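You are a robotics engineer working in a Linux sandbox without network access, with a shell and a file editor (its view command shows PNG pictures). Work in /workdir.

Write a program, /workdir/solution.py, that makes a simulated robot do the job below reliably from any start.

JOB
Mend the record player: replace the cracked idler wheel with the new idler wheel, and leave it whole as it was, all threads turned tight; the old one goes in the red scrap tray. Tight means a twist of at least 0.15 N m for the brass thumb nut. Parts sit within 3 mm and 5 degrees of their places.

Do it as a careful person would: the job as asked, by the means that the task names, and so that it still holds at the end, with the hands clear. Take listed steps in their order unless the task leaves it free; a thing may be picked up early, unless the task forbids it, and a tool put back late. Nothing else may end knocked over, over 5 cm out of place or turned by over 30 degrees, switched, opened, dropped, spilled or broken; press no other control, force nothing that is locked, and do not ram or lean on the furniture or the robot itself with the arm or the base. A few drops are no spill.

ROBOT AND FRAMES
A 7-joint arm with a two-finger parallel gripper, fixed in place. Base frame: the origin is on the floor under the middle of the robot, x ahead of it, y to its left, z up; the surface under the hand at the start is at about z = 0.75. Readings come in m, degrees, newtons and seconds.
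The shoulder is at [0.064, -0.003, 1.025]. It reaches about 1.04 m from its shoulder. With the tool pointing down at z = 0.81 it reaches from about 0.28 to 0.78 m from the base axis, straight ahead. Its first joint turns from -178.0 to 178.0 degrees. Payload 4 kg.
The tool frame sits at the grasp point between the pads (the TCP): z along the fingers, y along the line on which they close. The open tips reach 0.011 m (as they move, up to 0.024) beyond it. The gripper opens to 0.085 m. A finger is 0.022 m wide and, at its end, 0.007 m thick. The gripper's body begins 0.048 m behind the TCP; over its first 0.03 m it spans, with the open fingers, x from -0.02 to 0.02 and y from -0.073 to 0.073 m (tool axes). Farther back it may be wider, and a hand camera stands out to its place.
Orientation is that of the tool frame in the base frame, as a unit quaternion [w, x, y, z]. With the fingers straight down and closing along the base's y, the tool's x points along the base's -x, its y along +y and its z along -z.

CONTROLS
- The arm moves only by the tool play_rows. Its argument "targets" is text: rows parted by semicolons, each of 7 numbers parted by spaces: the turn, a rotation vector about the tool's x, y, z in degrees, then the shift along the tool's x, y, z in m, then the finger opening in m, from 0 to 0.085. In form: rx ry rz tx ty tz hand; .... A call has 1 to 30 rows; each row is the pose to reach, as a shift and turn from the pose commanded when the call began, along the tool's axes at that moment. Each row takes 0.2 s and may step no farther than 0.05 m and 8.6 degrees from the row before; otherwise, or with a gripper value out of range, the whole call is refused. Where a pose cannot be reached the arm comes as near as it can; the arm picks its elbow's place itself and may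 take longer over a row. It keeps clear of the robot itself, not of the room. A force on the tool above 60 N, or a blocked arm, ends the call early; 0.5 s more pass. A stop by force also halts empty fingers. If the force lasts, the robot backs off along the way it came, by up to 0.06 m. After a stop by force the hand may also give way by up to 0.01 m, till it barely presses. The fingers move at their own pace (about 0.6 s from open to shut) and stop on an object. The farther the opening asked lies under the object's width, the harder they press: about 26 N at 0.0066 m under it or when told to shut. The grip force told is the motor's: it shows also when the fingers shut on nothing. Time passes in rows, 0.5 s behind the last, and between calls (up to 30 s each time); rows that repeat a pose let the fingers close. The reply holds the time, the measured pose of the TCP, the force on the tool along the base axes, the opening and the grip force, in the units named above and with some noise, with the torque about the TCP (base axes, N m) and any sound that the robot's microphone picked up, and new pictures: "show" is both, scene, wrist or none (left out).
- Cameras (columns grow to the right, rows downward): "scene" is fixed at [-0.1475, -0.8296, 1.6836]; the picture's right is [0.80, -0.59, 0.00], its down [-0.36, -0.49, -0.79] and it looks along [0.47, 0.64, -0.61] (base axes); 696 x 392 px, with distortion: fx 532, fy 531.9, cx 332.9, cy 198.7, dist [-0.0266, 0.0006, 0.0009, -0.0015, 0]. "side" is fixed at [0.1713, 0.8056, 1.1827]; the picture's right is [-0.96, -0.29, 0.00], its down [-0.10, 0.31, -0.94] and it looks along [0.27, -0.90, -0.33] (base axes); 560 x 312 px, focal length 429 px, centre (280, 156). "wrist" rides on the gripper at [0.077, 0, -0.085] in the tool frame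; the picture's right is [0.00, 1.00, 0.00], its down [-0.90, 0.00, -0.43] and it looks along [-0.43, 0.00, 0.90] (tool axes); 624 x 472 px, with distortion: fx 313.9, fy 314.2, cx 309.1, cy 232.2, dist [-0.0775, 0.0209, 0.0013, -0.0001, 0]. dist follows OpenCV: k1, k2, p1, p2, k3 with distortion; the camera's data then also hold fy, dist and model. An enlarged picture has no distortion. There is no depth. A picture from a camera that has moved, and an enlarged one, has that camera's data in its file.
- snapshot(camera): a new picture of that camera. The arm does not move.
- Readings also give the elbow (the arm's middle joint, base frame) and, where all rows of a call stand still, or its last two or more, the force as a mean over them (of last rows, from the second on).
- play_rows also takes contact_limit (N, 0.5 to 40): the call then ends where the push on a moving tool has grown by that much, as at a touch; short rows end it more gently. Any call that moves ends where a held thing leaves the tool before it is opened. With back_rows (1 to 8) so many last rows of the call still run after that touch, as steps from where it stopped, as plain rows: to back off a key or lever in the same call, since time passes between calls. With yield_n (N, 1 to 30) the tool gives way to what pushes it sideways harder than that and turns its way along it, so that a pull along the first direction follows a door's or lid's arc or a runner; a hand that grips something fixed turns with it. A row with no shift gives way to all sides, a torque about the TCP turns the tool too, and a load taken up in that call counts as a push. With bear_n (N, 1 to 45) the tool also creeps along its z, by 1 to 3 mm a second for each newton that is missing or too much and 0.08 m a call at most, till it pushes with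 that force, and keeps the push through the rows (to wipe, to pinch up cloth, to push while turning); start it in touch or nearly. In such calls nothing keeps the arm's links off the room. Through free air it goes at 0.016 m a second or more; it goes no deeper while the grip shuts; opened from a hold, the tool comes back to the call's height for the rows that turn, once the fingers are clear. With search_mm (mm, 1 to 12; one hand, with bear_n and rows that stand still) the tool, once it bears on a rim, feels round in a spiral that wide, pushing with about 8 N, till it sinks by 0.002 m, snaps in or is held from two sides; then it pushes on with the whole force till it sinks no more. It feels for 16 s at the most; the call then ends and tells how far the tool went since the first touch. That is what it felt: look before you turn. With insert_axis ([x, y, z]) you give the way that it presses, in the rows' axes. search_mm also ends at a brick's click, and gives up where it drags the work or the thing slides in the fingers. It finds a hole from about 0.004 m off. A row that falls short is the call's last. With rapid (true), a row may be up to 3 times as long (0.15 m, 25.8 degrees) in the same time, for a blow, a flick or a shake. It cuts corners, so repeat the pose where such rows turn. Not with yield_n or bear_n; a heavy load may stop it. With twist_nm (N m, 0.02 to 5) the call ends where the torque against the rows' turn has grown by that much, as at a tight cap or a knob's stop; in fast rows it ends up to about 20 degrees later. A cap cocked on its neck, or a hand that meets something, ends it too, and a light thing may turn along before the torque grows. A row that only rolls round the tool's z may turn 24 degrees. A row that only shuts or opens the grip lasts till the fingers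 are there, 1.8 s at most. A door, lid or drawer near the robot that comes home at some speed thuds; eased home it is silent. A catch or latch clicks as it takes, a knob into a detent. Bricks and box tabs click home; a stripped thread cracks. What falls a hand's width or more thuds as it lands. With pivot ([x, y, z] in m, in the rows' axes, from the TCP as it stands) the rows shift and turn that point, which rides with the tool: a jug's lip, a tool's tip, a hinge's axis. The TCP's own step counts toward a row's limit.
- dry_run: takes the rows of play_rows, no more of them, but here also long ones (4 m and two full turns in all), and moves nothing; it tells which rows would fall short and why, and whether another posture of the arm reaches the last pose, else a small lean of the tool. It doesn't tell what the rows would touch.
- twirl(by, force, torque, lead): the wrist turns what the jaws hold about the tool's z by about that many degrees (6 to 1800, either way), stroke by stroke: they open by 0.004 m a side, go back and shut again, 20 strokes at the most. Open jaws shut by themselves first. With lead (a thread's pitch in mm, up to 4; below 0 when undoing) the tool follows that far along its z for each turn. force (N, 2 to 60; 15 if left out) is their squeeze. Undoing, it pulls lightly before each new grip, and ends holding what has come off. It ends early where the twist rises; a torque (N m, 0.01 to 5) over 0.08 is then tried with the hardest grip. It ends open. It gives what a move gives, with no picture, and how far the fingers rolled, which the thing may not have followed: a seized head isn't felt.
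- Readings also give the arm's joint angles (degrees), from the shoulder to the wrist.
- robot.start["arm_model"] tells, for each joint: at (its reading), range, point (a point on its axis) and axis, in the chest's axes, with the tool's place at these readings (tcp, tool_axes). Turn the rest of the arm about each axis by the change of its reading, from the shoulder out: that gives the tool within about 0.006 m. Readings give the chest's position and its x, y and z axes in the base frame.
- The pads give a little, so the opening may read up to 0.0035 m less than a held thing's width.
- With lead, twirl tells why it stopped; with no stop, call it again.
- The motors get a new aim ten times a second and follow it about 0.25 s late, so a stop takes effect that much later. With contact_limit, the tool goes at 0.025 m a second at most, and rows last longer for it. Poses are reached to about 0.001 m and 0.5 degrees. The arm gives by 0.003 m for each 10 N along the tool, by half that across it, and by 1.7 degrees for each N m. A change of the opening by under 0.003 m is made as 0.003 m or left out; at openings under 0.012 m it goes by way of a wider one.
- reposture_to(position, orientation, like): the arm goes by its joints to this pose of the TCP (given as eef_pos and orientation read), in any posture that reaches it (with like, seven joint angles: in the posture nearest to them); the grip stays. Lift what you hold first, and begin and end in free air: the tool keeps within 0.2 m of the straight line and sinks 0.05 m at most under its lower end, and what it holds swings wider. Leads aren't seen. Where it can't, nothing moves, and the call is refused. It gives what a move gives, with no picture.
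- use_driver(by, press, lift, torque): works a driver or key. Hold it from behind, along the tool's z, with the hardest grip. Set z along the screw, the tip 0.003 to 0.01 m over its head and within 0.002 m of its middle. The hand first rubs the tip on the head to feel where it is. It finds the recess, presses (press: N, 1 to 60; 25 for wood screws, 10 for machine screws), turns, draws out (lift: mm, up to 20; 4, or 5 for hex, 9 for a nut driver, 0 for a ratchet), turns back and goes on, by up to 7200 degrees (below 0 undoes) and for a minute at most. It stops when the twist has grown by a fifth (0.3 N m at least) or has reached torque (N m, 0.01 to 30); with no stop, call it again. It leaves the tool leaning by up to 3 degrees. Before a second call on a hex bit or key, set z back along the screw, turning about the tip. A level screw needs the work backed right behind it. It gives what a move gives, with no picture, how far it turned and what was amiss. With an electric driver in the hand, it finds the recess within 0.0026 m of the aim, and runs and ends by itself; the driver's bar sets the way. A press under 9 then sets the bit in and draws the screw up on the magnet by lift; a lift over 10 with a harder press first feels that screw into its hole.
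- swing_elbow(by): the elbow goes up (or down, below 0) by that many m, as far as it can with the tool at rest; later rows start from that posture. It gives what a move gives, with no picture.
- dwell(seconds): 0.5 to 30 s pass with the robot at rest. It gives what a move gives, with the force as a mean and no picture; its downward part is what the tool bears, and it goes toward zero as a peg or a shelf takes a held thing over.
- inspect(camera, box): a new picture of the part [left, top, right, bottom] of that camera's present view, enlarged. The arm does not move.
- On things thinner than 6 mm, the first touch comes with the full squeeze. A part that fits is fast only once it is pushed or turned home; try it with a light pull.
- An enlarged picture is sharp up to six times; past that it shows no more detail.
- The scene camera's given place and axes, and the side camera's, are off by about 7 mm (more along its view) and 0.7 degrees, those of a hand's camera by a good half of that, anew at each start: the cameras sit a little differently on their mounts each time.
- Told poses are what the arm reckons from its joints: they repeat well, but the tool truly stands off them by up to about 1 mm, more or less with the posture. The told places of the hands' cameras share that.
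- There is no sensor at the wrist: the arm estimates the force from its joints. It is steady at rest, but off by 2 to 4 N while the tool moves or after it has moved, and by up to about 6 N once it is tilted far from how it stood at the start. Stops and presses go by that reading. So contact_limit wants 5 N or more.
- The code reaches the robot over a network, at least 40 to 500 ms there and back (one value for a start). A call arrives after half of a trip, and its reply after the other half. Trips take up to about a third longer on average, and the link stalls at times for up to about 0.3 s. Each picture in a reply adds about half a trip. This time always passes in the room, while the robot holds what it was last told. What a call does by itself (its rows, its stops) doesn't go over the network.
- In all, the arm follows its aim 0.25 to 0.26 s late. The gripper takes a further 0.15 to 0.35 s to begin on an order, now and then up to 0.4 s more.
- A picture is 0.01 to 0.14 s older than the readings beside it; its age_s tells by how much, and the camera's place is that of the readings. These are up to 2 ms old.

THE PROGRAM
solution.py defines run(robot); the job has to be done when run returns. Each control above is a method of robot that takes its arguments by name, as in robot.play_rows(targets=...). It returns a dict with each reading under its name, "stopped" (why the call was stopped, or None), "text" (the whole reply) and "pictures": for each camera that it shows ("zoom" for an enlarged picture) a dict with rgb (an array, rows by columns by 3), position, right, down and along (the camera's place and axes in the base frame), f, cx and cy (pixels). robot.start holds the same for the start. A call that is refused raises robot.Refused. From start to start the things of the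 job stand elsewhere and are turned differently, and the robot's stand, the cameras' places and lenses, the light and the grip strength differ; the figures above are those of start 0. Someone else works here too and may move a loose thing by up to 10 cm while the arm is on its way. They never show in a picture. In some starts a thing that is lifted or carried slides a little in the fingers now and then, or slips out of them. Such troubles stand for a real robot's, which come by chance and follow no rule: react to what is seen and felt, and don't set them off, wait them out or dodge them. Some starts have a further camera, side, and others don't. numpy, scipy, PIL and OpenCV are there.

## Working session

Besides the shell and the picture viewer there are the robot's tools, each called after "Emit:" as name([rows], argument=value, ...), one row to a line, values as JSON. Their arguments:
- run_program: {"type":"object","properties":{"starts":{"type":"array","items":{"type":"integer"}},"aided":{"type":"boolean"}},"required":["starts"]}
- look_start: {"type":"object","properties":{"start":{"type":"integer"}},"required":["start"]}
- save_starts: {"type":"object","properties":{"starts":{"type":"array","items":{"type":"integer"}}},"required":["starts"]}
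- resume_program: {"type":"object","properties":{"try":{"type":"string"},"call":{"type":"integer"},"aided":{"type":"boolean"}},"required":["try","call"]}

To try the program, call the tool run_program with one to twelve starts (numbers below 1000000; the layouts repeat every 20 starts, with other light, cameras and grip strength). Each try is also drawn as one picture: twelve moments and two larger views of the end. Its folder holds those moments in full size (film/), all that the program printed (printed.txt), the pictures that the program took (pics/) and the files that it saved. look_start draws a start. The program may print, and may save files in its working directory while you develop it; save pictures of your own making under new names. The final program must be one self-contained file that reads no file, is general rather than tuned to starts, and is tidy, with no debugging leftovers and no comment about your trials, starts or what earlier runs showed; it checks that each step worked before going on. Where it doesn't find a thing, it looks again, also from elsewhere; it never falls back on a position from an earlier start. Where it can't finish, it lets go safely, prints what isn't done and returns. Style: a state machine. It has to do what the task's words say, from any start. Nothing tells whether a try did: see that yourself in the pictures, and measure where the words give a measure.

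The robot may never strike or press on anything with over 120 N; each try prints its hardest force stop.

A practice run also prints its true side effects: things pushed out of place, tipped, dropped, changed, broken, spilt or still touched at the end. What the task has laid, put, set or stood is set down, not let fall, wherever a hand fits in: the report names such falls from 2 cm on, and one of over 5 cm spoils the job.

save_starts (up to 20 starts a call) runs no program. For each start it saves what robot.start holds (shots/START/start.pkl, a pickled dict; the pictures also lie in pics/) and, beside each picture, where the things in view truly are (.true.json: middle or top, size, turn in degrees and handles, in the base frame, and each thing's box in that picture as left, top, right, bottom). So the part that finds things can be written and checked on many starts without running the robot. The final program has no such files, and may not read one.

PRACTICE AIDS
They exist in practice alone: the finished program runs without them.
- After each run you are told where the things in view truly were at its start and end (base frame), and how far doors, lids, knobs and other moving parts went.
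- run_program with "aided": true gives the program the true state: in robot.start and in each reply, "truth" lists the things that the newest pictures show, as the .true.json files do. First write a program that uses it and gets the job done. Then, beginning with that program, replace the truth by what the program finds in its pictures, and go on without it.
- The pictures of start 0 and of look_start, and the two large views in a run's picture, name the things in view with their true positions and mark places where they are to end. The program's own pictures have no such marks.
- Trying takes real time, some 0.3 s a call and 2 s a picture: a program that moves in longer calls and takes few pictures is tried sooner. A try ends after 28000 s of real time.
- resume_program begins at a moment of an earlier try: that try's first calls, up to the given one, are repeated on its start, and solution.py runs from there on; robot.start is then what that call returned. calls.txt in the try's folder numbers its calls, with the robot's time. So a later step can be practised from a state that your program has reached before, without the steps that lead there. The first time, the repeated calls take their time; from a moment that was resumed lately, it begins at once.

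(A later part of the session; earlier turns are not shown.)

```bash
cd /workdir; ls; wc -l src/*; cat build.sh; cat src/a_model.py
```

```text
anom.py
build.sh
cal.py
cal2.py
cal3.py
cal4.py
cal_0.pkl
cal_1.pkl
cal_3.pkl
cal_6.pkl
chk.py
e1.py
e2.py
e3.py
e4.py
e5.py
e6.py
e7.py
ed.py
fix0.npy
geo.py
lf.py
lg.sh
lib0.py
mkres.py
mont.py
off.py
old.py
p1.py
p2.py
p3.py
p4.py
p5.py
p6.py
p7.py
p8.py
pics
prog.py
q1.py
q2.py
q3.py
q4.py
q5.py
q6.py
q7.py
q8.py
q9.py
reg.py
runs
sh.py
shots
solution.py
src
src_v1
src_v2
start0
t1.py
t2.py
t3.py
t4.py
t5.py
t6.py
t7.py
top.py
tr.py
v
vis0.py
  187 src/a_model.py
  338 src/b_vision.py
  228 src/c_arm.py
  161 src/d_bench.py
  310 src/e_worker.py
  209 src/f_job.py
   96 src/z_dev.py
   30 src/z_drop.py
   11 src/z_exp.py
   19 src/z_res.py
 1589 total
#!/bin/bash
# build.sh [dev]  -> solution.py ; always also prog.py (no dev part) for offline import
cd /workdir
python - "$@" <<'P'
import sys,glob
parts=[open(f).read().strip('\n') for f in sorted(glob.glob('src/[a-y]_*.py'))]
text='\n\n\n'.join(parts)+'\n'
open('prog.py','w').write(text)
for extra in sys.argv[1:]:
    if extra=='none': sys.exit()
    text+='\n\n'+open(f'src/z_{extra}.py').read()
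open('solution.py','w').write(text)
P
"""Mends the record player by replacing its cracked idler wheel.

A state machine takes off the thumb nut, the platter and the keeper cap, swaps the wheel and puts
everything back. Parts are found and measured by their circular edges in the hand camera, which is
first calibrated on the platter. Lengths are in metres, angles in degrees unless said otherwise.
"""
from collections import Counter, namedtuple
from copy import copy
from enum import Enum

import cv2
import numpy as np
from scipy.spatial.transform import Rotation

UP = np.array([0.0, 0.0, 1.0])
FINGERS_DOWN = np.diag([-1.0, 1.0, -1.0])
ROUGH_TABLE = 0.75

# ---------------------------------------------------------------------------------------------
# The things of the job
# ---------------------------------------------------------------------------------------------

# The outline of a cylinder about (x, y) in a part's frame, or a circular edge if its top is its
# bottom. Contrast: 1 brighter inside, -1 darker inside, 0 either.
Ring = namedtuple('Ring', 'radius top bottom contrast x y', defaults=(0.0, 0.0))

# A round part, with its origin in the middle of its top. It is gripped across "width" with the
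# fingertips "depth" under its top. A hand that leans toward the robot reaches farther and keeps its
# camera off the leaflet behind the player. A part that can topple has the rings of its underside.
Part = namedtuple('Part', 'name rings radius height width depth opening lean underside', defaults=(0, None))

NUT_BODY = (Ring(0.0122, 0, 0, 0), Ring(0.0125, -0.001, -0.012, 0))
CAP_BODY = (Ring(0.0078, -0.0004, -0.0004, 0), Ring(0.0079, -0.0004, -0.0122, 0))
NUT = Part('thumb nut', (*NUT_BODY, Ring(0.0032, 0, 0, 0)), 0.013, 0.012, 0.026, 0.010, 0.042,
           underside=(*NUT_BODY, Ring(0.0041, 0, 0, 0)))
CAP = Part('keeper cap', CAP_BODY, 0.008, 0.0125, 0.016, 0.010, 0.034,
           underside=(*CAP_BODY, Ring(0.0037, 0, 0, 0)))
PLATTER = Part('platter', (Ring(0.0807, -0.014, -0.014, -1), Ring(0.0189, -0.0008, -0.014, 1)),
               0.085, 0.042, 0.038, 0.012, 0.058)
OLD_WHEEL = Part('cracked idler wheel', (Ring(0.0175, 0, 0, 0), Ring(0.0249, -0.0007, -0.0085, 0)),
                 0.025, 0.009, 0.050, 0.008, 0.066, lean=8)
NEW_WHEEL = Part('new idler wheel', (Ring(0.0175, 0, 0, 1), Ring(0.0249, -0.0007, -0.0085, 0)),
                 0.025, 0.009, 0.050, 0.008, 0.066, lean=8)

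# The player's frame lies on the deck under the spindle, x toward the tone arm, y to the back.
DECK_HEIGHT = 0.070
BODY_MIDDLE, BODY_HALF = (0.045, -0.006), (0.150, 0.115)
SPINDLE, SPINDLE_TOP = (0.0, 0.0), 0.060
POST, POST_TOP = (0.0351, -0.0425), 0.024
MOTOR, MOTOR_TOP = (0.0502, -0.0166), 0.0146
KNOBS, KNOB_TOP = ((0.123, -0.086), (0.161, -0.086)), 0.014
ARM_MIDDLE, ARM_HALF, ARM_TOP = (0.158, 0.015), (0.014, 0.072), 0.046
COLLAR = Ring(0.011, 0.008, 0.0, -1)
DECK_RINGS = (COLLAR, Ring(0.011, 0.001, 0.0, -1, *MOTOR))
PLATTER_RINGS = [ring._replace(top=ring.top + 0.047, bottom=ring.bottom + 0.047) for ring in PLATTER.rings]
RIGHTING_SPOT = (-0.047, 0.0)
RESTS = {NUT: (0.106, 0.045), CAP: (0.098, -0.025), OLD_WHEEL: (-0.05, 0.04), NEW_WHEEL: (-0.05, 0.04)}

# Where each part's top lies in the player's frame when it is fitted.
SEATS = {NEW_WHEEL: (*POST, 0.0148), OLD_WHEEL: (*POST, 0.0148), CAP: (*POST, 0.0273),
         PLATTER: (*SPINDLE, 0.047), NUT: (*SPINDLE, 0.059)}
PIN_TOPS = {NEW_WHEEL: POST_TOP, OLD_WHEEL: POST_TOP, CAP: POST_TOP, PLATTER: SPINDLE_TOP, NUT: SPINDLE_TOP}
THREAD_PITCH, THREAD_LENGTH = 0.001, 0.006
TIGHTENING_TWIST = 0.3
CAP_PUSHES = (16.0, 26.0)

TRAY_HALF, TRAY_RIM, TRAY_FLOOR = (0.065, 0.055), 0.028, 0.004


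class Setback(Exception):
    """A step did not work and may be tried again."""


# ---------------------------------------------------------------------------------------------
# Geometry
# ---------------------------------------------------------------------------------------------

def wrap(angle):
    return (angle + 180.0) % 360.0 - 180.0


def unit(vector):
    return vector / np.linalg.norm(vector, axis=-1, keepdims=True)


def apart(a, b):
    """The level distance between two points."""
    return float(np.hypot(a[0] - b[0], a[1] - b[1]))


def bearing(vector):
    return float(np.degrees(np.arctan2(vector[1], vector[0])))


def level_ray(angle):
    return np.array([np.cos(np.radians(angle)), np.sin(np.radians(angle)), 0.0])


def turn(axis, angle):
    return Rotation.from_rotvec(np.asarray(axis) * np.radians(angle)).as_matrix()


def tip_over(axis):
    """The least rotation that takes the vertical to the given axis."""
    hinge = np.cross(UP, axis)
    sine = np.linalg.norm(hinge)
    return turn(hinge / sine if sine > 1e-9 else (1, 0, 0), np.degrees(np.arctan2(sine, axis[2])))


class Pose:
    """A place p and a rotation R."""

    def __init__(self, p, R=np.eye(3)):
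        self.p, self.R = np.array(p, float), R

    def __matmul__(self, other):
        return Pose(self.p + self.R @ other.p, self.R @ other.R)

    def inverse(self):
        return Pose(-self.R.T @ self.p, self.R.T)

    def outward(self, points):
        return np.asarray(points) @ self.R.T + self.p

    def inward(self, points):
        return (np.asarray(points) - self.p) @ self.R

    def shifted(self, shift):
        return Pose(self.p + shift, self.R)

    def nudged(self, change):
        """This pose after a shift and a rotation vector (radians) along its own axes."""
        return self @ Pose(change[:3], Rotation.from_rotvec(change[3:6]).as_matrix())

    @property
    def axis(self):
        return self.R[:, 2]

    @property
    def tilt(self):
        return float(np.degrees(np.arccos(np.clip(self.R[2, 2], -1, 1))))


def flipped(part, pose):
    """The pose with the part's two faces exchanged."""
    return pose @ Pose(-part.height * UP, turn((1, 0, 0), 180))


def middle_of(part, pose):
    return pose.outward(-0.5 * part.height * UP)


def lowest_of(part, pose):
    """The height of a part's lowest point."""
    x, y, z = pose.axis
    return middle_of(part, pose)[2] - 0.5 * part.height * abs(z) - part.radius * np.hypot(x, y)


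def is_toppled(part, pose):
    return bool(part.underside) and pose.tilt > 15


class Block:
    """An obstacle: a rectangle widened by a radius, up to the height of its frame."""

    def __init__(self, frame, half=(0.0, 0.0), radius=0.0):
        self.frame, self.half, self.radius = frame, np.array(half), radius
        self.top = frame.p[2]

    def distance(self, points):
        """The level distance of points from the outline, negative inside it."""
        beyond = np.abs(self.frame.inward(points)[..., :2]) - self.half
        inside = np.minimum(beyond.max(-1), 0.0)
        return np.linalg.norm(np.maximum(beyond, 0.0), axis=-1) + inside - self.radius


def robust_solve(residuals, x, spread, scale, steps=4):
    """Gauss-Newton steps that discount residuals over scale; x is expected within spread of 0."""
    for _ in range(steps):
        r = residuals(x)
        jacobian = np.stack([(residuals(x + d) - r) / 1e-6 for d in 1e-6 * np.eye(len(x))], 1)
        weight = (0.0007 * (1.0 + (r / scale) ** 2)) ** -2.0
        normal = jacobian.T @ (weight[:, None] * jacobian) + np.diag(spread ** -2.0)
        x = x - np.linalg.solve(normal, jacobian.T @ (weight * r) + x / spread ** 2)
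    return x
```

```bash
cd /workdir; cat src/b_vision.py
```

```text
# ---------------------------------------------------------------------------------------------
# Vision
# ---------------------------------------------------------------------------------------------

RING_POINTS = 72
RING_RAYS = np.array([level_ray(a) for a in np.arange(RING_POINTS) * 360.0 / RING_POINTS])

# How far a fit may stray from its first guess: along x, y, z, then about them (radians).
LYING_FLAT = np.array([0.01, 0.01, 0.0003, 1e-5, 1e-5, 1e-5])
ANY_HEIGHT = np.array([0.01, 0.01, 0.02, 1e-5, 1e-5, 1e-5])
ON_A_PIN = np.array([0.0001, 0.001, 0.02, 1e-5, 1e-5, 1e-5])
ANY_TILT = np.array([0.01, 0.01, 0.02, 0.3, 0.3, 1e-5])
IN_THE_HAND = np.array([0.005, 0.0005, 0.005, 0.01, 0.2, 1e-5])
SLID = np.array([0.001, 0.0005, 0.005, 1e-5, 1e-5, 1e-5])
UNMOVED = np.array([1e-5, 0.0005, 1e-5, 1e-5, 1e-5, 1e-5])
TURNED = np.array([0.01, 0.01, 0.0003, 1e-5, 1e-5, 0.1])
ON_ITS_SIDE = np.array([0.0003, 0.01, 0.01, 0.3, 0.03, 1e-5])

# The ways in which a part is looked for.
UPRIGHT = [np.eye(3)]
TILTED = [turn(level_ray(way), angle) for angle in (18, 34) for way in range(0, 360, 45)]
TOPPLED = TILTED + [turn(level_ray(way), angle) for angle, by in ((50, 24), (70, 20), (90, 12))
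                    for way in range(0, 360, by)]

Match = namedtuple('Match', 'pose support')


def told_camera(picture):
    u, _, vt = np.linalg.svd(np.array([picture[k] for k in ('right', 'down', 'along')], float).T)
    return Pose(picture['position'], u @ vt)


class View:
    """A picture with the pose of its camera and, for the hand camera, that of the tool."""

    def __init__(self, picture, camera, tool=None):
        self.rgb = picture['rgb'].astype(np.float32)
        self.camera, self.tool = camera, tool
        self.focal = np.array([picture['f'], picture.get('fy', picture['f'])])
        self.centre = np.array([picture['cx'], picture['cy']])
        self.distortion = picture.get('dist', np.zeros(5))

    def project(self, points):
        q = self.camera.inward(points)
        x, y = np.moveaxis(np.clip(q[..., :2] / np.maximum(q[..., 2:], 1e-3), -2, 2), -1, 0)
        k1, k2, p1, p2, k3 = self.distortion
        r2 = x * x + y * y
        gain = 1 + r2 * (k1 + r2 * (k2 + r2 * k3))
        return self.centre + self.focal * np.stack([
            x * gain + 2 * p1 * x * y + p2 * (r2 + 2 * x * x),
            y * gain + 2 * p2 * x * y + p1 * (r2 + 2 * y * y)], -1)

    def at_height(self, point, height):
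        """The point at that height on the same line of sight."""
        sight = point - self.camera.p
        return self.camera.p + sight * (height - self.camera.p[2]) / sight[2]

    def pixel(self, point):
        """The size of a pixel at that point."""
        return max(self.camera.inward(point)[2], 0.05) / self.focal[0]

    def colours(self, points):
        """The colours seen at a 2-D array of points, NaN outside the picture."""
        uv = self.project(points).astype(np.float32)
        return cv2.remap(self.rgb, uv[..., 0], uv[..., 1], cv2.INTER_LINEAR,
                         borderValue=(np.nan,) * 3)

    def softened(self, point, size):
        """This view without detail that is smaller than size at that point."""
        view = copy(self)
        view.rgb = cv2.GaussianBlur(self.rgb, (0, 0), max(0.1, 0.35 * size / self.pixel(point)))
        return view

    def colour_round(self, pose, radius, height=0.0):
        """The median colour on a circle about a part's axis."""
        seen = self.colours(pose.outward(radius * RING_RAYS + height * UP)[None])[0]
        seen = seen[np.isfinite(seen[:, 0])]
        return np.median(seen, 0) + 1.0 if len(seen) else np.ones(3)


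def level_grid(centre, reach, step):
    ticks = np.arange(-reach, reach, step)
    return np.stack(np.broadcast_arrays(centre[0] + ticks, centre[1] + ticks[:, None], centre[2]), -1)


def outline(ring, eye):
    """Points on a ring as an eye above it sees it, and the directions across it, in its part's frame."""
    middle = np.array([ring.x, ring.y, 0.0])
    facing = RING_RAYS @ (eye - middle) > ring.radius
    corners = middle + ring.radius * RING_RAYS + np.where(facing, ring.bottom, ring.top)[:, None] * UP
    corners = np.vstack([corners, corners[:1]])
    seen = np.cross(np.diff(corners, axis=0, prepend=corners[:1]), unit(eye - middle))
    along = np.cumsum(np.linalg.norm(seen, axis=1))
    marks = np.linspace(0, along[-1], RING_POINTS, endpoint=False)
    points = np.stack([np.interp(marks, along, column) for column in corners.T], 1)
    return points, unit(np.cross(np.roll(points, -1, 0) - np.roll(points, 1, 0), eye - points))


def trace(view, ring, pose, band):
    """Points of a ring, each with the plane of sight through the strongest edge within band of it."""
    eye = pose.inward(view.camera.p)
    points, across = outline(ring, eye)
    pixel = view.pixel(pose.p)
    step = max(0.5 * pixel, band / 24)
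    count = int(max(band, 2 * pixel) / step)
    offsets = step * np.arange(-count - 3, count + 4)
    profiles = view.colours(pose.outward(points[:, None] + offsets[:, None] * across[:, None]))
    in_view = np.isfinite(profiles).all((1, 2))
    change = 6.0 * np.gradient(cv2.GaussianBlur(np.nan_to_num(profiles), (0, 1), 1.5), axis=1)
    strength = np.linalg.norm(change, axis=2) / 3 ** 0.5
    if ring.contrast:
        strength *= ring.contrast * change.sum(2) < 0
    peak = strength[:, 3:-3].argmax(1) + 3
    before, at, after = (strength[np.arange(RING_POINTS), peak + k] for k in (-1, 0, 1))
    between = 0.5 * (before - after) / np.minimum(before - 2 * at + after, -1e-6)
    found = in_view & (at > 5.0) & (at >= before) & (at >= after)
    sights = unit(points + (offsets[peak] + step * between)[:, None] * across - eye)
    normals = across - sights * np.sum(across * sights, 1, keepdims=True)
    return points[found], normals[found] @ pose.R.T @ view.camera.R


def misfit(camera, points, normals):
    """How far points lie off their traced edges, for a camera pose in the part's frame."""
    return np.sum(camera.inward(points) * normals, 1)


def support(view, rings, pose):
    """The share of the rings that shows where this pose puts it; a circle seen edge on hardly counts."""
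    camera, shares = pose.inverse() @ view.camera, []
    for ring in rings:
        tolerance = max(np.clip(0.045 * ring.radius, 0.0004, 0.0006), 0.6 * view.pixel(pose.p))
        errors = misfit(camera, *trace(view, ring, pose, 2.5 * tolerance))
        shares.append(np.sum(np.abs(errors) < tolerance) / RING_POINTS)
    openness = abs(unit(camera.p)[2]) + 0.01
    return np.average(shares, weights=[1.0 if ring.top > ring.bottom else openness for ring in rings])


def fit_rings(view, rings, guess, spread, slack=0.002):
    """Lays a part's rings onto the edges within about slack of a guessed pose."""
    change = np.zeros(6)
    for share in (1.0, 0.6, 0.3, 0.15):
        pose = guess.nudged(change)
        bands = [max(0.0007, min(share * slack * (1 + 25 * ring.radius), 0.5 * ring.radius))
                 for ring in rings]
        edges = [trace(view, ring, pose, band) for ring, band in zip(rings, bands)]
        points, normals = (np.concatenate(column) for column in zip(*edges))
        change = robust_solve(lambda x: misfit(guess.nudged(x).inverse() @ view.camera, points, normals),
                              change, spread, 0.5 * max(max(bands), view.pixel(pose.p)))
    pose = guess.nudged(change)
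    return Match(pose, support(view, rings, pose))


def best_of(matches):
    return max(matches, key=lambda match: match.support)


def plainest(free, constrained):
    """The first of some constrained fits that does about as well as a free one, which else counts less.

    Small parts need this: their size in the picture tells their distance poorly.
    """
    doubted = Match(free.pose, 0.75 * free.support)
    return next((match for match in constrained if match.support > doubted.support), doubted)


def face_on(view, part, pose):
    """The pose, flipped if need be so that the camera sees its top."""
    return pose if (view.camera.p - middle_of(part, pose)) @ pose.axis > 0 else flipped(part, pose)


def shows_underside(view, part, pose):
    """Whether the face at this pose has the wide bore of the part's underside."""
    narrow = support(view, part.rings[2:], pose) if part.rings[2:] else 0.0
    return support(view, part.underside[2:], pose) > max(0.45, narrow)


def edge_template(rings, pose, centre, eye, step):
    """The rings' edges, cast from the eye to the level of a centre, as a picture of doubled angles."""
    sights = pose.outward(np.array([outline(ring, pose.inward(eye))[0] for ring in rings])) - eye
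    cast = (eye - centre + sights * (centre[2] - eye[2]) / sights[..., 2:]) @ [1, 1j, 0] / step
    angles = -np.exp(2j * np.angle(np.roll(cast, -1, 1) - np.roll(cast, 1, 1))).ravel()
    x, y = (np.exp(-0.6 * (np.arange(-16, 17)[:, None] - of(cast).ravel()) ** 2) for of in (np.real, np.imag))
    template = (y * angles) @ x.T / np.maximum(y @ x.T, 2.0)
    return template / np.abs(template).sum()


def likely_poses(view, rings, centres, reach, count, turns=UPRIGHT):
    """The likeliest poses of some rings, turned in one of these ways, within level reach of the centres."""
    step, anchor = rings[0].radius / 10, 0.5 * (rings[-1].top + rings[-1].bottom) * UP
    half = reach / np.ceil(reach / (60 * step))
    tiles = np.concatenate([level_grid(centre + anchor + (half, half, 0), reach, 2 * half).reshape(-1, 3)
                            for centre in centres])
    found, view = [], view.softened(centres[0], step)
    for tile in tiles:
        grid = level_grid(tile, half + 16 * step, step)
        plan = view.colours(grid)
        seen = cv2.erode(np.isfinite(plan[..., 0]).astype(np.uint8), np.ones((7, 7)))
        plan = cv2.GaussianBlur(np.nan_to_num(plan), (0, 0), 0.7)
        grain = ((np.gradient(plan, axis=1) + 1j * np.gradient(plan, axis=0)) ** 2).sum(2)
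        grain *= seen / (np.abs(grain) + 40.0)
        for R in [R for R in turns if R[:, 2] @ (view.camera.p - tile) > 0 and seen.any()]:
            pose = Pose(tile - R @ anchor, R)
            template = edge_template(rings, pose, tile, view.camera.p, step)
            score = sum(cv2.filter2D(np.float32(of(grain)), -1, np.float32(of(template)),
                                     borderType=cv2.BORDER_CONSTANT) for of in (np.real, np.imag))
            peaks = (score >= cv2.dilate(score, np.ones((7, 7)))) & (score > 0.15)
            found += [(s, p, pose.shifted(p - tile)) for s, p in zip(score[peaks], grid[peaks])]
    best = []
    for _, point, pose in sorted(found, key=lambda entry: -entry[0]):
        spot = view.project(point)
        if not any(apart(spot, other) * view.pixel(point) < 4 * step and pose.axis @ rival.axis > 0.9
                   for other, rival in best):
            best.append((spot, pose))
        if len(best) == count:
            break
    return [pose for _, pose in best]


def warmth(colour):
    return (colour[0] - colour[2]) / (colour[0] + colour[2])


def has_its_colours(view, part, pose, grey):
    """Whether the colours at a pose are the part's; grey is how the camera sees the table."""
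    def at(radius, height=0.0):
        return view.colour_round(pose, radius, height) / grey

    pose = face_on(view, part, pose)
    if part is PLATTER:
        mat, hub = at(0.05, -0.014), at(0.016)
        return mat.mean() < 0.7 * hub.mean() and mat[0] > mat[1]
    if part is NEW_WHEEL:
        return at(0.021).mean() < min(0.6, 0.8 * at(0.011).mean())
    if part is OLD_WHEEL:
        return warmth(at(0.021)) > max(0.15, warmth(at(0.013)) + 0.08)
    toward = unit(pose.inward(view.camera.p) * [1, 1, 0])
    wall = view.colour_round(pose @ Pose(toward * part.radius), 0.002, -0.5 * part.height) / grey
    both = np.stack([at(0.6 * part.radius), wall], 1)
    _, green, blue = both / both[0]
    if part is NUT:
        return any((green > 1.2 * blue) & (green > 0.62) & (warmth(both) > 0.2)) or both[:, 0].min() > 1.15
    return both.mean(0).max() > 0.65 and warmth(both).min() < 0.15 and green.min() > 0.82


def is_red(colours):
    red, green, blue = np.moveaxis(np.nan_to_num(colours), -1, 0)
    return (red > 1.45 * green + 10) & (red > 1.35 * blue + 10) & (green < 1.25 * blue + 8)


def is_teal(colours):
    red, green, blue = np.moveaxis(np.nan_to_num(colours), -1, 0)
    return (green > 1.2 * red + 4) & (blue > 1.05 * red + 4)


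def player_frame(view, origin):
    """The player's frame at this origin, turned to match the rim of its teal case."""
    rim = np.array([(x, y) for a in np.linspace(-0.9, 0.9, 20) for s in (-1, 1) for x, y in ((a, s), (s, a))])
    case = np.concatenate([np.c_[BODY_MIDDLE + rim * np.subtract(BODY_HALF, inset), np.full(len(rim), -0.004)]
                           for inset in np.arange(-0.002, 0.011, 0.002)])
    frames = [Pose(origin, turn(UP, angle)) for angle in range(360)]
    teal = is_teal(view.colours(np.array([frame.outward(case) for frame in frames])))
    best = np.convolve(np.tile(teal.mean(1), 3), [1, 2, 3, 2, 1], 'same')[360:720].argmax()
    return Match(frames[best], teal[best].reshape(-1, len(rim)).any(0).mean())


def find_player(view, rings, centre, reach):
    """The player's frame, found by the first of its rings; centre lies at the deck's height."""
    for guess in likely_poses(view, rings[:1], [np.array(centre)], reach, 6):
        ring = fit_rings(view, rings[:1], guess, ANY_HEIGHT)
        frame = player_frame(view, view.at_height(ring.pose.p, centre[2]))
        if ring.support > 0.4 and frame.support > 0.4:
            return frame.pose
    return None


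def calibrate(views, mount, platter):
    """The camera's mount and the platter's pose that explain all views best, and the mean misfit."""
    traced = []
    for view in views:
        for guess in likely_poses(view, PLATTER.rings, [platter.p], 0.03, 1, [platter.R]):
            pose = fit_rings(view, PLATTER.rings, guess, ANY_TILT, 0.003).pose
            traced += [(view.tool, trace(view, ring, pose, 0.001)) for ring in PLATTER.rings]
    if len(traced) < len(views) * len(PLATTER.rings):
        raise Setback('the platter is missing from a picture')

    def residuals(x):
        frame = platter.shifted(x[6:]).inverse()
        return np.concatenate([misfit(frame @ tool @ mount.nudged(x[:6]), *edges) for tool, edges in traced])

    x, spread = np.zeros(9), np.array([0.002] * 3 + [0.003] * 3 + [0.02] * 3)
    for scale in (0.02, 0.003, 0.0005):
        x = robust_solve(residuals, x, spread, scale)
    return mount.nudged(x[:6]), platter.shifted(x[6:]), np.median(np.abs(residuals(x)))


def tray_is_at(view, tray):
    """Whether the half of the tray's rim that lies toward the camera is where this pose puts it."""
    square = RING_RAYS[:, :2] / np.abs(RING_RAYS[:, :2]).max(1, keepdims=True)
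    square = square[RING_RAYS @ tray.inward(view.camera.p) > 0]
    inside, outside = (np.c_[square * np.add(TRAY_HALF, by), np.full(len(square), TRAY_RIM - TRAY_FLOOR)]
                       for by in (-0.010, 0.016))
    red = is_red(view.colours(tray.outward(np.array([inside, outside]))))
    return red[0].mean() > 0.7 and red[1].mean() < 0.3


def find_tray(view, centre, reach):
    """The frame of the red tray's floor, if the whole tray shows; centre lies on the table."""
    step = 0.002
    grid = level_grid(centre + 0.8 * TRAY_RIM * UP, reach, step)
    red = cv2.morphologyEx(is_red(view.colours(grid)).astype(np.uint8), cv2.MORPH_CLOSE, np.ones((5, 5)))
    for outline in cv2.findContours(red, cv2.RETR_EXTERNAL, cv2.CHAIN_APPROX_SIMPLE)[0]:
        middle, size, angle = cv2.minAreaRect(outline)
        if np.abs(np.sort(size)[::-1] * step / 2 - TRAY_HALF).max() < 0.009:
            x, y = grid[0, 0, :2] + step * np.array(middle)
            return Pose((x, y, centre[2] + TRAY_FLOOR), turn(UP, angle + 90 * (size[0] < size[1])))
    return None


def table_grey(view, player):
    """The colour of the table top round the player."""
    grid = level_grid(player.outward((*BODY_MIDDLE, -DECK_HEIGHT)), 0.3, 0.005)
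    gap = Block(player @ Pose((*BODY_MIDDLE, 0)), BODY_HALF).distance(grid)
    seen = view.colours(grid)[(gap > 0.04) & (gap < 0.13)]
    seen = seen[np.isfinite(seen[:, 0])]
    plain = seen[(np.ptp(seen, axis=1) < 0.25 * seen.max(1)) & (seen.mean(1) > 70)]
    return np.median(plain if len(plain) else seen, 0)


def bare_table(view, grid, grey):
    """Which points of a level grid show plain table top."""
    plan = np.nan_to_num(view.colours(grid)) / grey
    brightness = plan.mean(2)
    tint = np.ptp(cv2.GaussianBlur(plan, (0, 0), 1.0), axis=2) / (brightness + 0.01)
    smooth = np.log(cv2.GaussianBlur(brightness, (0, 0), 0.8) + 0.05)
    edge = np.hypot(*np.gradient(smooth))
    return (brightness > 0.55) & (brightness < 1.4) & (tint < 0.13) & (edge < 0.04)
```

```bash
cd /workdir; cat src/c_arm.py src/d_bench.py
```

```text
# ---------------------------------------------------------------------------------------------
# The arm and its hand camera
# ---------------------------------------------------------------------------------------------

FULL_OPENING = 0.085
GIVE = 0.0005


def tip_reach(opening):
    """How far the fingertips stand out beyond the tool point."""
    return np.sqrt(0.0575 ** 2 - (opening / 2 - 0.0055) ** 2) - 0.033


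def hand_points(opening):
    """Points on the fingers, the body, the camera and its line of sight, in the tool's frame."""
    side, tip = opening / 2, tip_reach(opening)
    sections = [(0.011, side, tip), (0.011, side + 0.007, tip), (0.011, side + 0.012, tip - 0.012),
                (0.014, side + 0.018, tip - 0.035), (0.019, side + 0.030, tip - 0.050),
                (0.020, 0.073, -0.048)]
    fingers = [(a * x, b * y, z) for x, y, z in sections for a in (-1, 0, 1) for b in (-1, 1)]
    camera = [(x, y, -0.065) for x in (0.06, 0.11) for y in (-0.025, 0.0, 0.025)]
    return np.array(fingers + camera + [(0.025, 0.0, -0.005), (0.045, 0.0, -0.035)])


def tool_pose(point, yaw, axis=UP):
    """The tool at a point, its fingers pointing against axis."""
    return Pose(point, tip_over(axis) @ turn(UP, yaw) @ FINGERS_DOWN)


def usual_hold(part, lean):
    """The tool's pose in the frame of a gripped part, whose x points to the camera's side."""
    R = turn((0, 1, 0), -lean) @ turn(UP, 180) @ FINGERS_DOWN
    depth = part.depth - 0.011 * abs(np.sin(np.radians(lean)))
    return Pose(-depth * UP - tip_reach(part.width) * R[:, 2], R)


def lean_of(hold):
    return float(np.degrees(np.arctan2(hold.axis[0], -hold.axis[2])))


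def grip_frame(part, pose):
    """The frame in which a part is gripped: a toppled one as if it stood, with x the way its top points."""
    if not is_toppled(part, pose):
        return Pose(pose.p, tip_over(pose.axis) if pose.tilt > 3 else np.eye(3))
    top = 0.5 * part.height - 0.002 * np.sin(np.radians(pose.tilt))
    return Pose(middle_of(part, pose) + top * UP, turn(UP, bearing(pose.axis)))


def yaw_of(tool):
    return bearing(-(tip_over(-tool.axis).T @ tool.R)[:, 0])


class Arm:
    """Moves the tool, watches the grip and takes the hand camera's pictures."""

    def __init__(self, robot):
        self.robot = robot
        self.opening = FULL_OPENING
        self.held = None
        self.sounds = ''
        self.note(robot.start)
        model = robot.start['arm_model']
        joints = np.array(model['point']) + robot.start['chest position']
        self.shoulder = np.array([*joints[0, :2], joints[1, 2]])
        self.span = np.linalg.norm(joints[3] - joints[1]) + np.linalg.norm(joints[5] - joints[3])
        self.hand_length = np.linalg.norm(joints[5] - self.pose.p)
        picture = robot.start['pictures']['wrist']
        self.told_mount = self.mount = self.pose.inverse() @ told_camera(picture)
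        self.lens = View(picture, self.mount)

    def note(self, reply):
        w, x, y, z = reply['orientation']
        self.pose = Pose(reply['eef_pos'], Rotation.from_quat([x, y, z, w]).as_matrix())
        self.reply = reply
        self.sounds += str(reply.get('heard', ''))
        return reply

    @property
    def pace(self):
        return 0.016 if self.held else 0.03

    def azimuth(self, point):
        return bearing(point - self.shoulder)

    def roll(self, tool):
        """The wrist's roll for a tool pose: 0 with the camera on the side away from the robot."""
        return wrap(yaw_of(tool) - self.azimuth(tool.p) + 180.0)

    def facing(self, point, roll):
        return tool_pose(point, self.azimuth(point) + roll - 180.0)

    def reaches(self, tool):
        wrist = tool.p - self.hand_length * tool.axis
        return 0.27 < np.linalg.norm(wrist - self.shoulder) < self.span - 0.012

    def within_reach(self, tool):
        """The pose, leaned toward the robot as far as it takes to reach it."""
        hinge = level_ray(self.azimuth(tool.p) - 90.0)
        leaned = (Pose(tool.p, turn(hinge, lean) @ tool.R) for lean in range(0, 45))
        return next((pose for pose in leaned if self.reaches(pose)), tool)

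    def play(self, poses, origin=None, **options):
        """Runs rows through the poses and raises a setback if the held part is gone."""
        origin = (origin or self.pose).inverse()
        rows = []
        for pose in poses:
            step = origin @ pose
            numbers = (*Rotation.from_matrix(step.R).as_rotvec(degrees=True), *step.p, self.opening)
            rows.append(' '.join(f'{n:.5f}' for n in numbers))
        self.note(self.robot.play_rows(targets=';'.join(rows), **options))
        stopped = self.reply['stopped'] or ''
        if self.held and ('left the tool' in stopped or self.reply['finger_gap'] < 0.6 * self.held.width):
            lost, self.held = self.held, None
            raise Setback(f'the {lost.name} left the fingers')
        return stopped

    def grips(self, part):
        return -0.0045 < self.reply['finger_gap'] - part.width < 0.003

    def set_opening(self, opening):
        self.opening = opening
        self.play([self.pose])

    def route(self, goal):
        """Poses along the straight line to a goal that keep the wrist off its stops."""
        start, wrist = self.pose, self.reply['joint angles'][6]
        roll = wrist + wrap(self.roll(start) - wrist)
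        rolling = self.roll(goal) - roll if abs(wrap(self.roll(goal) - roll)) > 15 else wrap(self.roll(goal) - roll)
        swing = wrap(self.azimuth(goal.p) - self.azimuth(start.p)) + rolling
        angle = abs(swing) + np.degrees(np.linalg.norm(goal.axis - start.axis))
        count = int(max(np.linalg.norm(goal.p - start.p) / self.pace, angle / 7.5)) + 1
        return [tool_pose(start.p + s * (goal.p - start.p), yaw_of(start) + s * swing,
                          -unit(start.axis + s * (goal.axis - start.axis)))
                for s in np.linspace(0, 1, count + 1)]

    def follow(self, route):
        """Moves through free air along a route that may have steps in its height."""
        poses = []
        for last, pose in zip([self.pose] + route, route):
            shift, swing = last.inward(pose.p), Rotation.from_matrix(last.R.T @ pose.R).as_rotvec()
            count = int(max(np.linalg.norm(shift) / (1.2 * self.pace), np.linalg.norm(swing) / np.radians(8.3))) + 1
            poses += [last.nudged(np.r_[shift, swing] * (k + 1) / count) for k in range(count)]
        poses += route[-1:]
        for first in range(0, len(poses), 22):
            stopped = self.play(poses[first:first + 22], poses[first - 1] if first else None)
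            if stopped:
                raise Setback(f'a move ended early: {stopped}')

    def move(self, goal):
        self.follow(self.route(goal)[1:])

    def rise_to(self, height):
        if self.pose.p[2] < height:
            self.move(self.within_reach(Pose((*self.pose.p[:2], height), self.pose.R)))

    def shift(self, way, **options):
        """Moves by a short way from the commanded pose, which differs from the read one in contact."""
        count = int(np.linalg.norm(way) / 0.02) + 1
        return self.play([self.pose.shifted(way * (k + 1) / count) for k in range(count)], **options)

    def feel(self, way, limit=6.0, expected=None):
        """Moves until something stops the tool and tells whether it did.

        A stop that comes before the expected distance is tested by pressing on a little.
        """
        start, direction, length = self.pose.p, unit(way), np.linalg.norm(way)
        for _ in range(8):
            left = length - (self.pose.p - start) @ direction
            if left < 0.0005 or not self.shift(left * direction, contact_limit=limit):
                return False
            if expected is not None and (self.pose.p - start) @ direction > expected:
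                return True
            before = self.pose.p
            self.shift(0.0015 * direction)
            if (self.pose.p - before) @ direction < 0.0006:
                self.shift(-0.0015 * direction)
                return True
        return True

    def press(self, force, **options):
        self.play([self.pose] * 6, bear_n=force, insert_axis=(-UP @ self.pose.R).tolist(), **options)

    def ease_off(self):
        """Takes all but a light touch off what the tool presses down on."""
        excess = self.reply['ft_force'][2] - 4.0
        if excess > 1.0:
            self.shift(GIVE * excess * UP)

    def comes_away(self):
        """Tries what is gripped with a light pull."""
        start = self.pose.p[2]
        self.shift(0.004 * UP)
        if self.pose.p[2] > start + 0.002:
            return True
        self.shift(-0.004 * UP)
        return False

    def twirl(self, **options):
        self.note(self.robot.twirl(**options))
        self.opening = self.reply['finger_gap']
        return self.reply['stopped'] or ''

    def raise_elbow(self):
        self.note(self.robot.swing_elbow(by=0.3))

    def reposture(self, tool):
        """Goes to a pose high above the table with the elbow up and the wrist in mid range."""
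        x, y, z, w = Rotation.from_matrix(tool.R).as_quat().tolist()
        like = [self.azimuth(tool.p), 20.0, 0.0, 80.0, 0.0, 80.0, self.roll(tool)]
        self.note(self.robot.reposture_to(position=tool.p.tolist(), orientation=[w, x, y, z], like=like))

    def view(self, picture):
        tool = Pose(self.pose.p, told_camera(picture).R @ self.told_mount.R.T)
        return View(picture, tool @ self.mount, tool)

    def look(self):
        return self.view(self.robot.snapshot(camera='wrist')['pictures']['wrist'])

    def zoom(self, point, radius):
        """An enlarged picture of what lies within radius of a point."""
        self.lens.camera = self.pose @ self.mount
        size = np.array(self.lens.rgb.shape[1::-1])
        half = size / 2 * np.clip(2 * radius / self.lens.pixel(point) / size[1], 1 / 6, 1.0)
        middle = np.clip(self.lens.project(point), half, size - half)
        box = [int(n) for n in (*(middle - half), *(middle + half))]
        return self.view(self.robot.inspect(camera='wrist', box=box)['pictures']['zoom'])


# ---------------------------------------------------------------------------------------------
# What is known of the bench
# ---------------------------------------------------------------------------------------------

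CLUTTER_HEIGHT = 0.044
CLEARANCE = 0.012
FINGER_ROOM = 0.007
SURE, FAIR, DOUBTFUL = 0.7, 0.55, 0.42


class Bench:
    """The last known poses of the player, the tray and the parts, and the room between them."""

    def __init__(self):
        self.player = self.tray = self.platter_rest = self.grey = None
        self.places = {}

    @property
    def table(self):
        return self.player.p[2] - DECK_HEIGHT

    def on_player(self, xy, height=0.0):
        return self.player @ Pose((*xy, height))

    def over_player(self, point):
        return Block(self.on_player(BODY_MIDDLE), BODY_HALF).distance(point) < 0

    def move_player(self, player):
        """Notes a new pose of the player, which takes along what lies on it."""
        for part, pose in self.places.items():
            if self.over_player(pose.p):
                self.places[part] = player @ self.player.inverse() @ pose
        self.player = player

    def note(self, part, pose):
        """Notes where a part was seen. The platter on its spindle also tells where the player stands."""
        offset = pose.p - self.seat(part).p
        if part is PLATTER and pose.tilt < 3 and abs(offset[2]) < 0.003 and np.linalg.norm(offset) < 0.02:
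            self.move_player(self.player.shifted(offset * (1, 1, 0)))
        self.places[part] = pose

    def seat(self, part):
        return self.player @ Pose(SEATS[part])

    def rest(self, part):
        """Where a part is set aside."""
        return self.platter_rest if part is PLATTER else self.on_player(RESTS[part], part.height)

    def pin_length(self, part):
        """How far a part has to rise from its seat to come off its pin."""
        return PIN_TOPS[part] - SEATS[part][2] + part.height

    def height_on_pin(self, part):
        """How far a part lies above its seat, or None if it is not on its pin."""
        pose, seat = self.places.get(part), self.seat(part)
        if pose is None or apart(pose.p, seat.p) > 0.002 or pose.tilt > 4:
            return None
        return pose.p[2] - seat.p[2]

    def is_seated(self, part):
        height = self.height_on_pin(part)
        return height is not None and abs(height) < 0.0018

    def in_tray(self, part):
        if part not in self.places or self.tray is None:
            return False
        offset = np.abs(self.tray.inward(self.places[part].p))
        return all(offset < (*np.subtract(TRAY_HALF, part.radius), part.height + 0.006))

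    def landmarks(self):
        """The rings that show where the player stands, in its own frame."""
        return DECK_RINGS if self.height_on_pin(PLATTER) is None else PLATTER_RINGS

    def blocks(self, but):
        """The obstacles on the table, but for one part."""
        at = self.on_player
        blocks = [Block(at(BODY_MIDDLE), BODY_HALF), Block(at(ARM_MIDDLE, ARM_TOP), ARM_HALF),
                  Block(at(SPINDLE, SPINDLE_TOP), radius=0.003), Block(at(POST, POST_TOP), radius=0.003),
                  Block(at(SPINDLE, COLLAR.top), radius=COLLAR.radius), Block(at(MOTOR, MOTOR_TOP), radius=0.004)]
        blocks += [Block(at(knob, KNOB_TOP), radius=0.012) for knob in KNOBS]
        for part, pose in self.places.items():
            if part is not but:
                slope = np.sin(np.radians(pose.tilt))
                steps = [(part.width / 2, 0.0), (part.radius, part.rings[0].top)]
                blocks += [Block(Pose(pose.p + (z + slope * r) * UP), radius=r) for r, z in steps]
        return blocks

    def ground(self, part, point):
        """The height of what a part would lie on under a point."""
        return max([self.table] + [block.top for block in self.blocks(part) if block.distance(point) < 0])

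    def resting_points(self, view, part, point, height):
        """The points on a line of sight that lie at some height over what may bear a part."""
        points = [(block, view.at_height(point, block.top + height)) for block in self.blocks(part)]
        points = [point for block, point in points if block.distance(point) < 0.002]
        return points + [view.at_height(point, self.table + height)]

    def may_show_at(self, view, part, pose):
        """Whether a part may lie at a pose and, if it is small, is not behind something there."""
        middle = middle_of(part, pose)
        floor = self.player.p[2] if self.over_player(middle) else self.table
        sight = middle + np.arange(0.002, 0.09, 0.003)[:, None] * unit(view.camera.p - middle)
        hidden = part.underside and any(np.any((block.distance(sight) < 0) & (sight[:, 2] < block.top))
                                        for block in self.blocks(part) if block.radius + block.half[0] > 0.005)
        return -0.006 < middle[2] - 0.5 * part.height - floor < 0.075 and not hidden

    def safe_height(self, tool, opening, part=None, hold=None):
        """The least height at which the tool and a part that it holds pass over everything."""
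        points = tool.outward(hand_points(opening))
        margins = np.full(len(points), 0.02)
        if part:
            pose = tool @ hold.inverse()
            points = np.vstack([points, (*pose.p[:2], lowest_of(part, pose))])
            margins = np.append(margins, part.radius + 0.02)
        lifts = [block.top - points[block.distance(points) < margins, 2].min(initial=9.0)
                 for block in self.blocks(part)]
        if not self.over_player(tool.p):
            lifts.append(self.table + CLUTTER_HEIGHT - points[:, 2].min())
        return tool.p[2] + max(lifts) + CLEARANCE

    def room(self, tool, part):
        """The room that is left round a hand at a part, counted up to FINGER_ROOM."""
        points = tool.outward(np.vstack([hand_points(part.opening), hand_points(part.width)]))
        return min(block.distance(points[points[:, 2] < block.top]).min(initial=FINGER_ROOM)
                   for block in self.blocks(part))

    def plain_fits(self, view, part, pose):
        """Fits of a part near a pose: on its pin, and lying flat or on its side."""
        rings, seat, sight = part.rings[:2], self.seat(part).p, pose.p - view.camera.p
        if apart(pose.p, seat) < 0.005:
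            nearest = pose.p + sight * ((seat - pose.p)[:2] @ sight[:2]) / (sight[:2] @ sight[:2])
            yield fit_rings(view, rings, Pose((*seat[:2], nearest[2]), turn(UP, bearing(sight))), ON_A_PIN)
        height, R, spread = part.height, np.eye(3), LYING_FLAT
        if pose.tilt > 50:
            height, R, spread = part.radius, turn(UP, bearing(pose.axis)) @ turn((0, 1, 0), 90), ON_ITS_SIDE
        yield best_of(fit_rings(view, rings, Pose(point, R), spread)
                      for point in self.resting_points(view, part, pose.p, height))

    def measure(self, view, part, guess):
        """A part's pose near a guess. Seen edge on, it is taken to have toppled away from its pin."""
        match = fit_rings(view, part.rings[:2], face_on(view, part, guess), ANY_TILT)
        if not part.underside:
            return match
        pose, support = plainest(match, self.plain_fits(view, part, match.pose))
        if unit(view.camera.p - pose.p) @ pose.axis < 0.3:
            inverted = (pose.p - self.seat(part).p) @ pose.axis < 0
        else:
            inverted = shows_underside(view, part, pose)
        return Match(flipped(part, pose) if inverted else pose, support)

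    def sightings(self, view, part, centres, reach, count, expected=()):
        """Matches of a part, the surest first. It is looked for as expected, upright, then otherwise."""
        doubtful = []
        for turns, bonus in ((None, 0.1), (UPRIGHT, 0.05), (TOPPLED if part.underside else TILTED, 0.0)):
            guesses = likely_poses(view, part.rings[:2], centres, reach, count, turns) if turns else expected
            matches = [self.measure(view, part, guess) for guess in guesses]
            matches = [match for match in matches if match.support > DOUBTFUL and self.may_show_at(view, part, match.pose)
                       and has_its_colours(view, part, match.pose, self.grey)]
            yield from sorted((m for m in matches if m.support >= SURE), key=lambda m: -m.support)
            doubtful += [(m.support + bonus, m) for m in matches if m.support < SURE]
        yield from (match for _, match in sorted(doubtful, key=lambda entry: -entry[0]))
```

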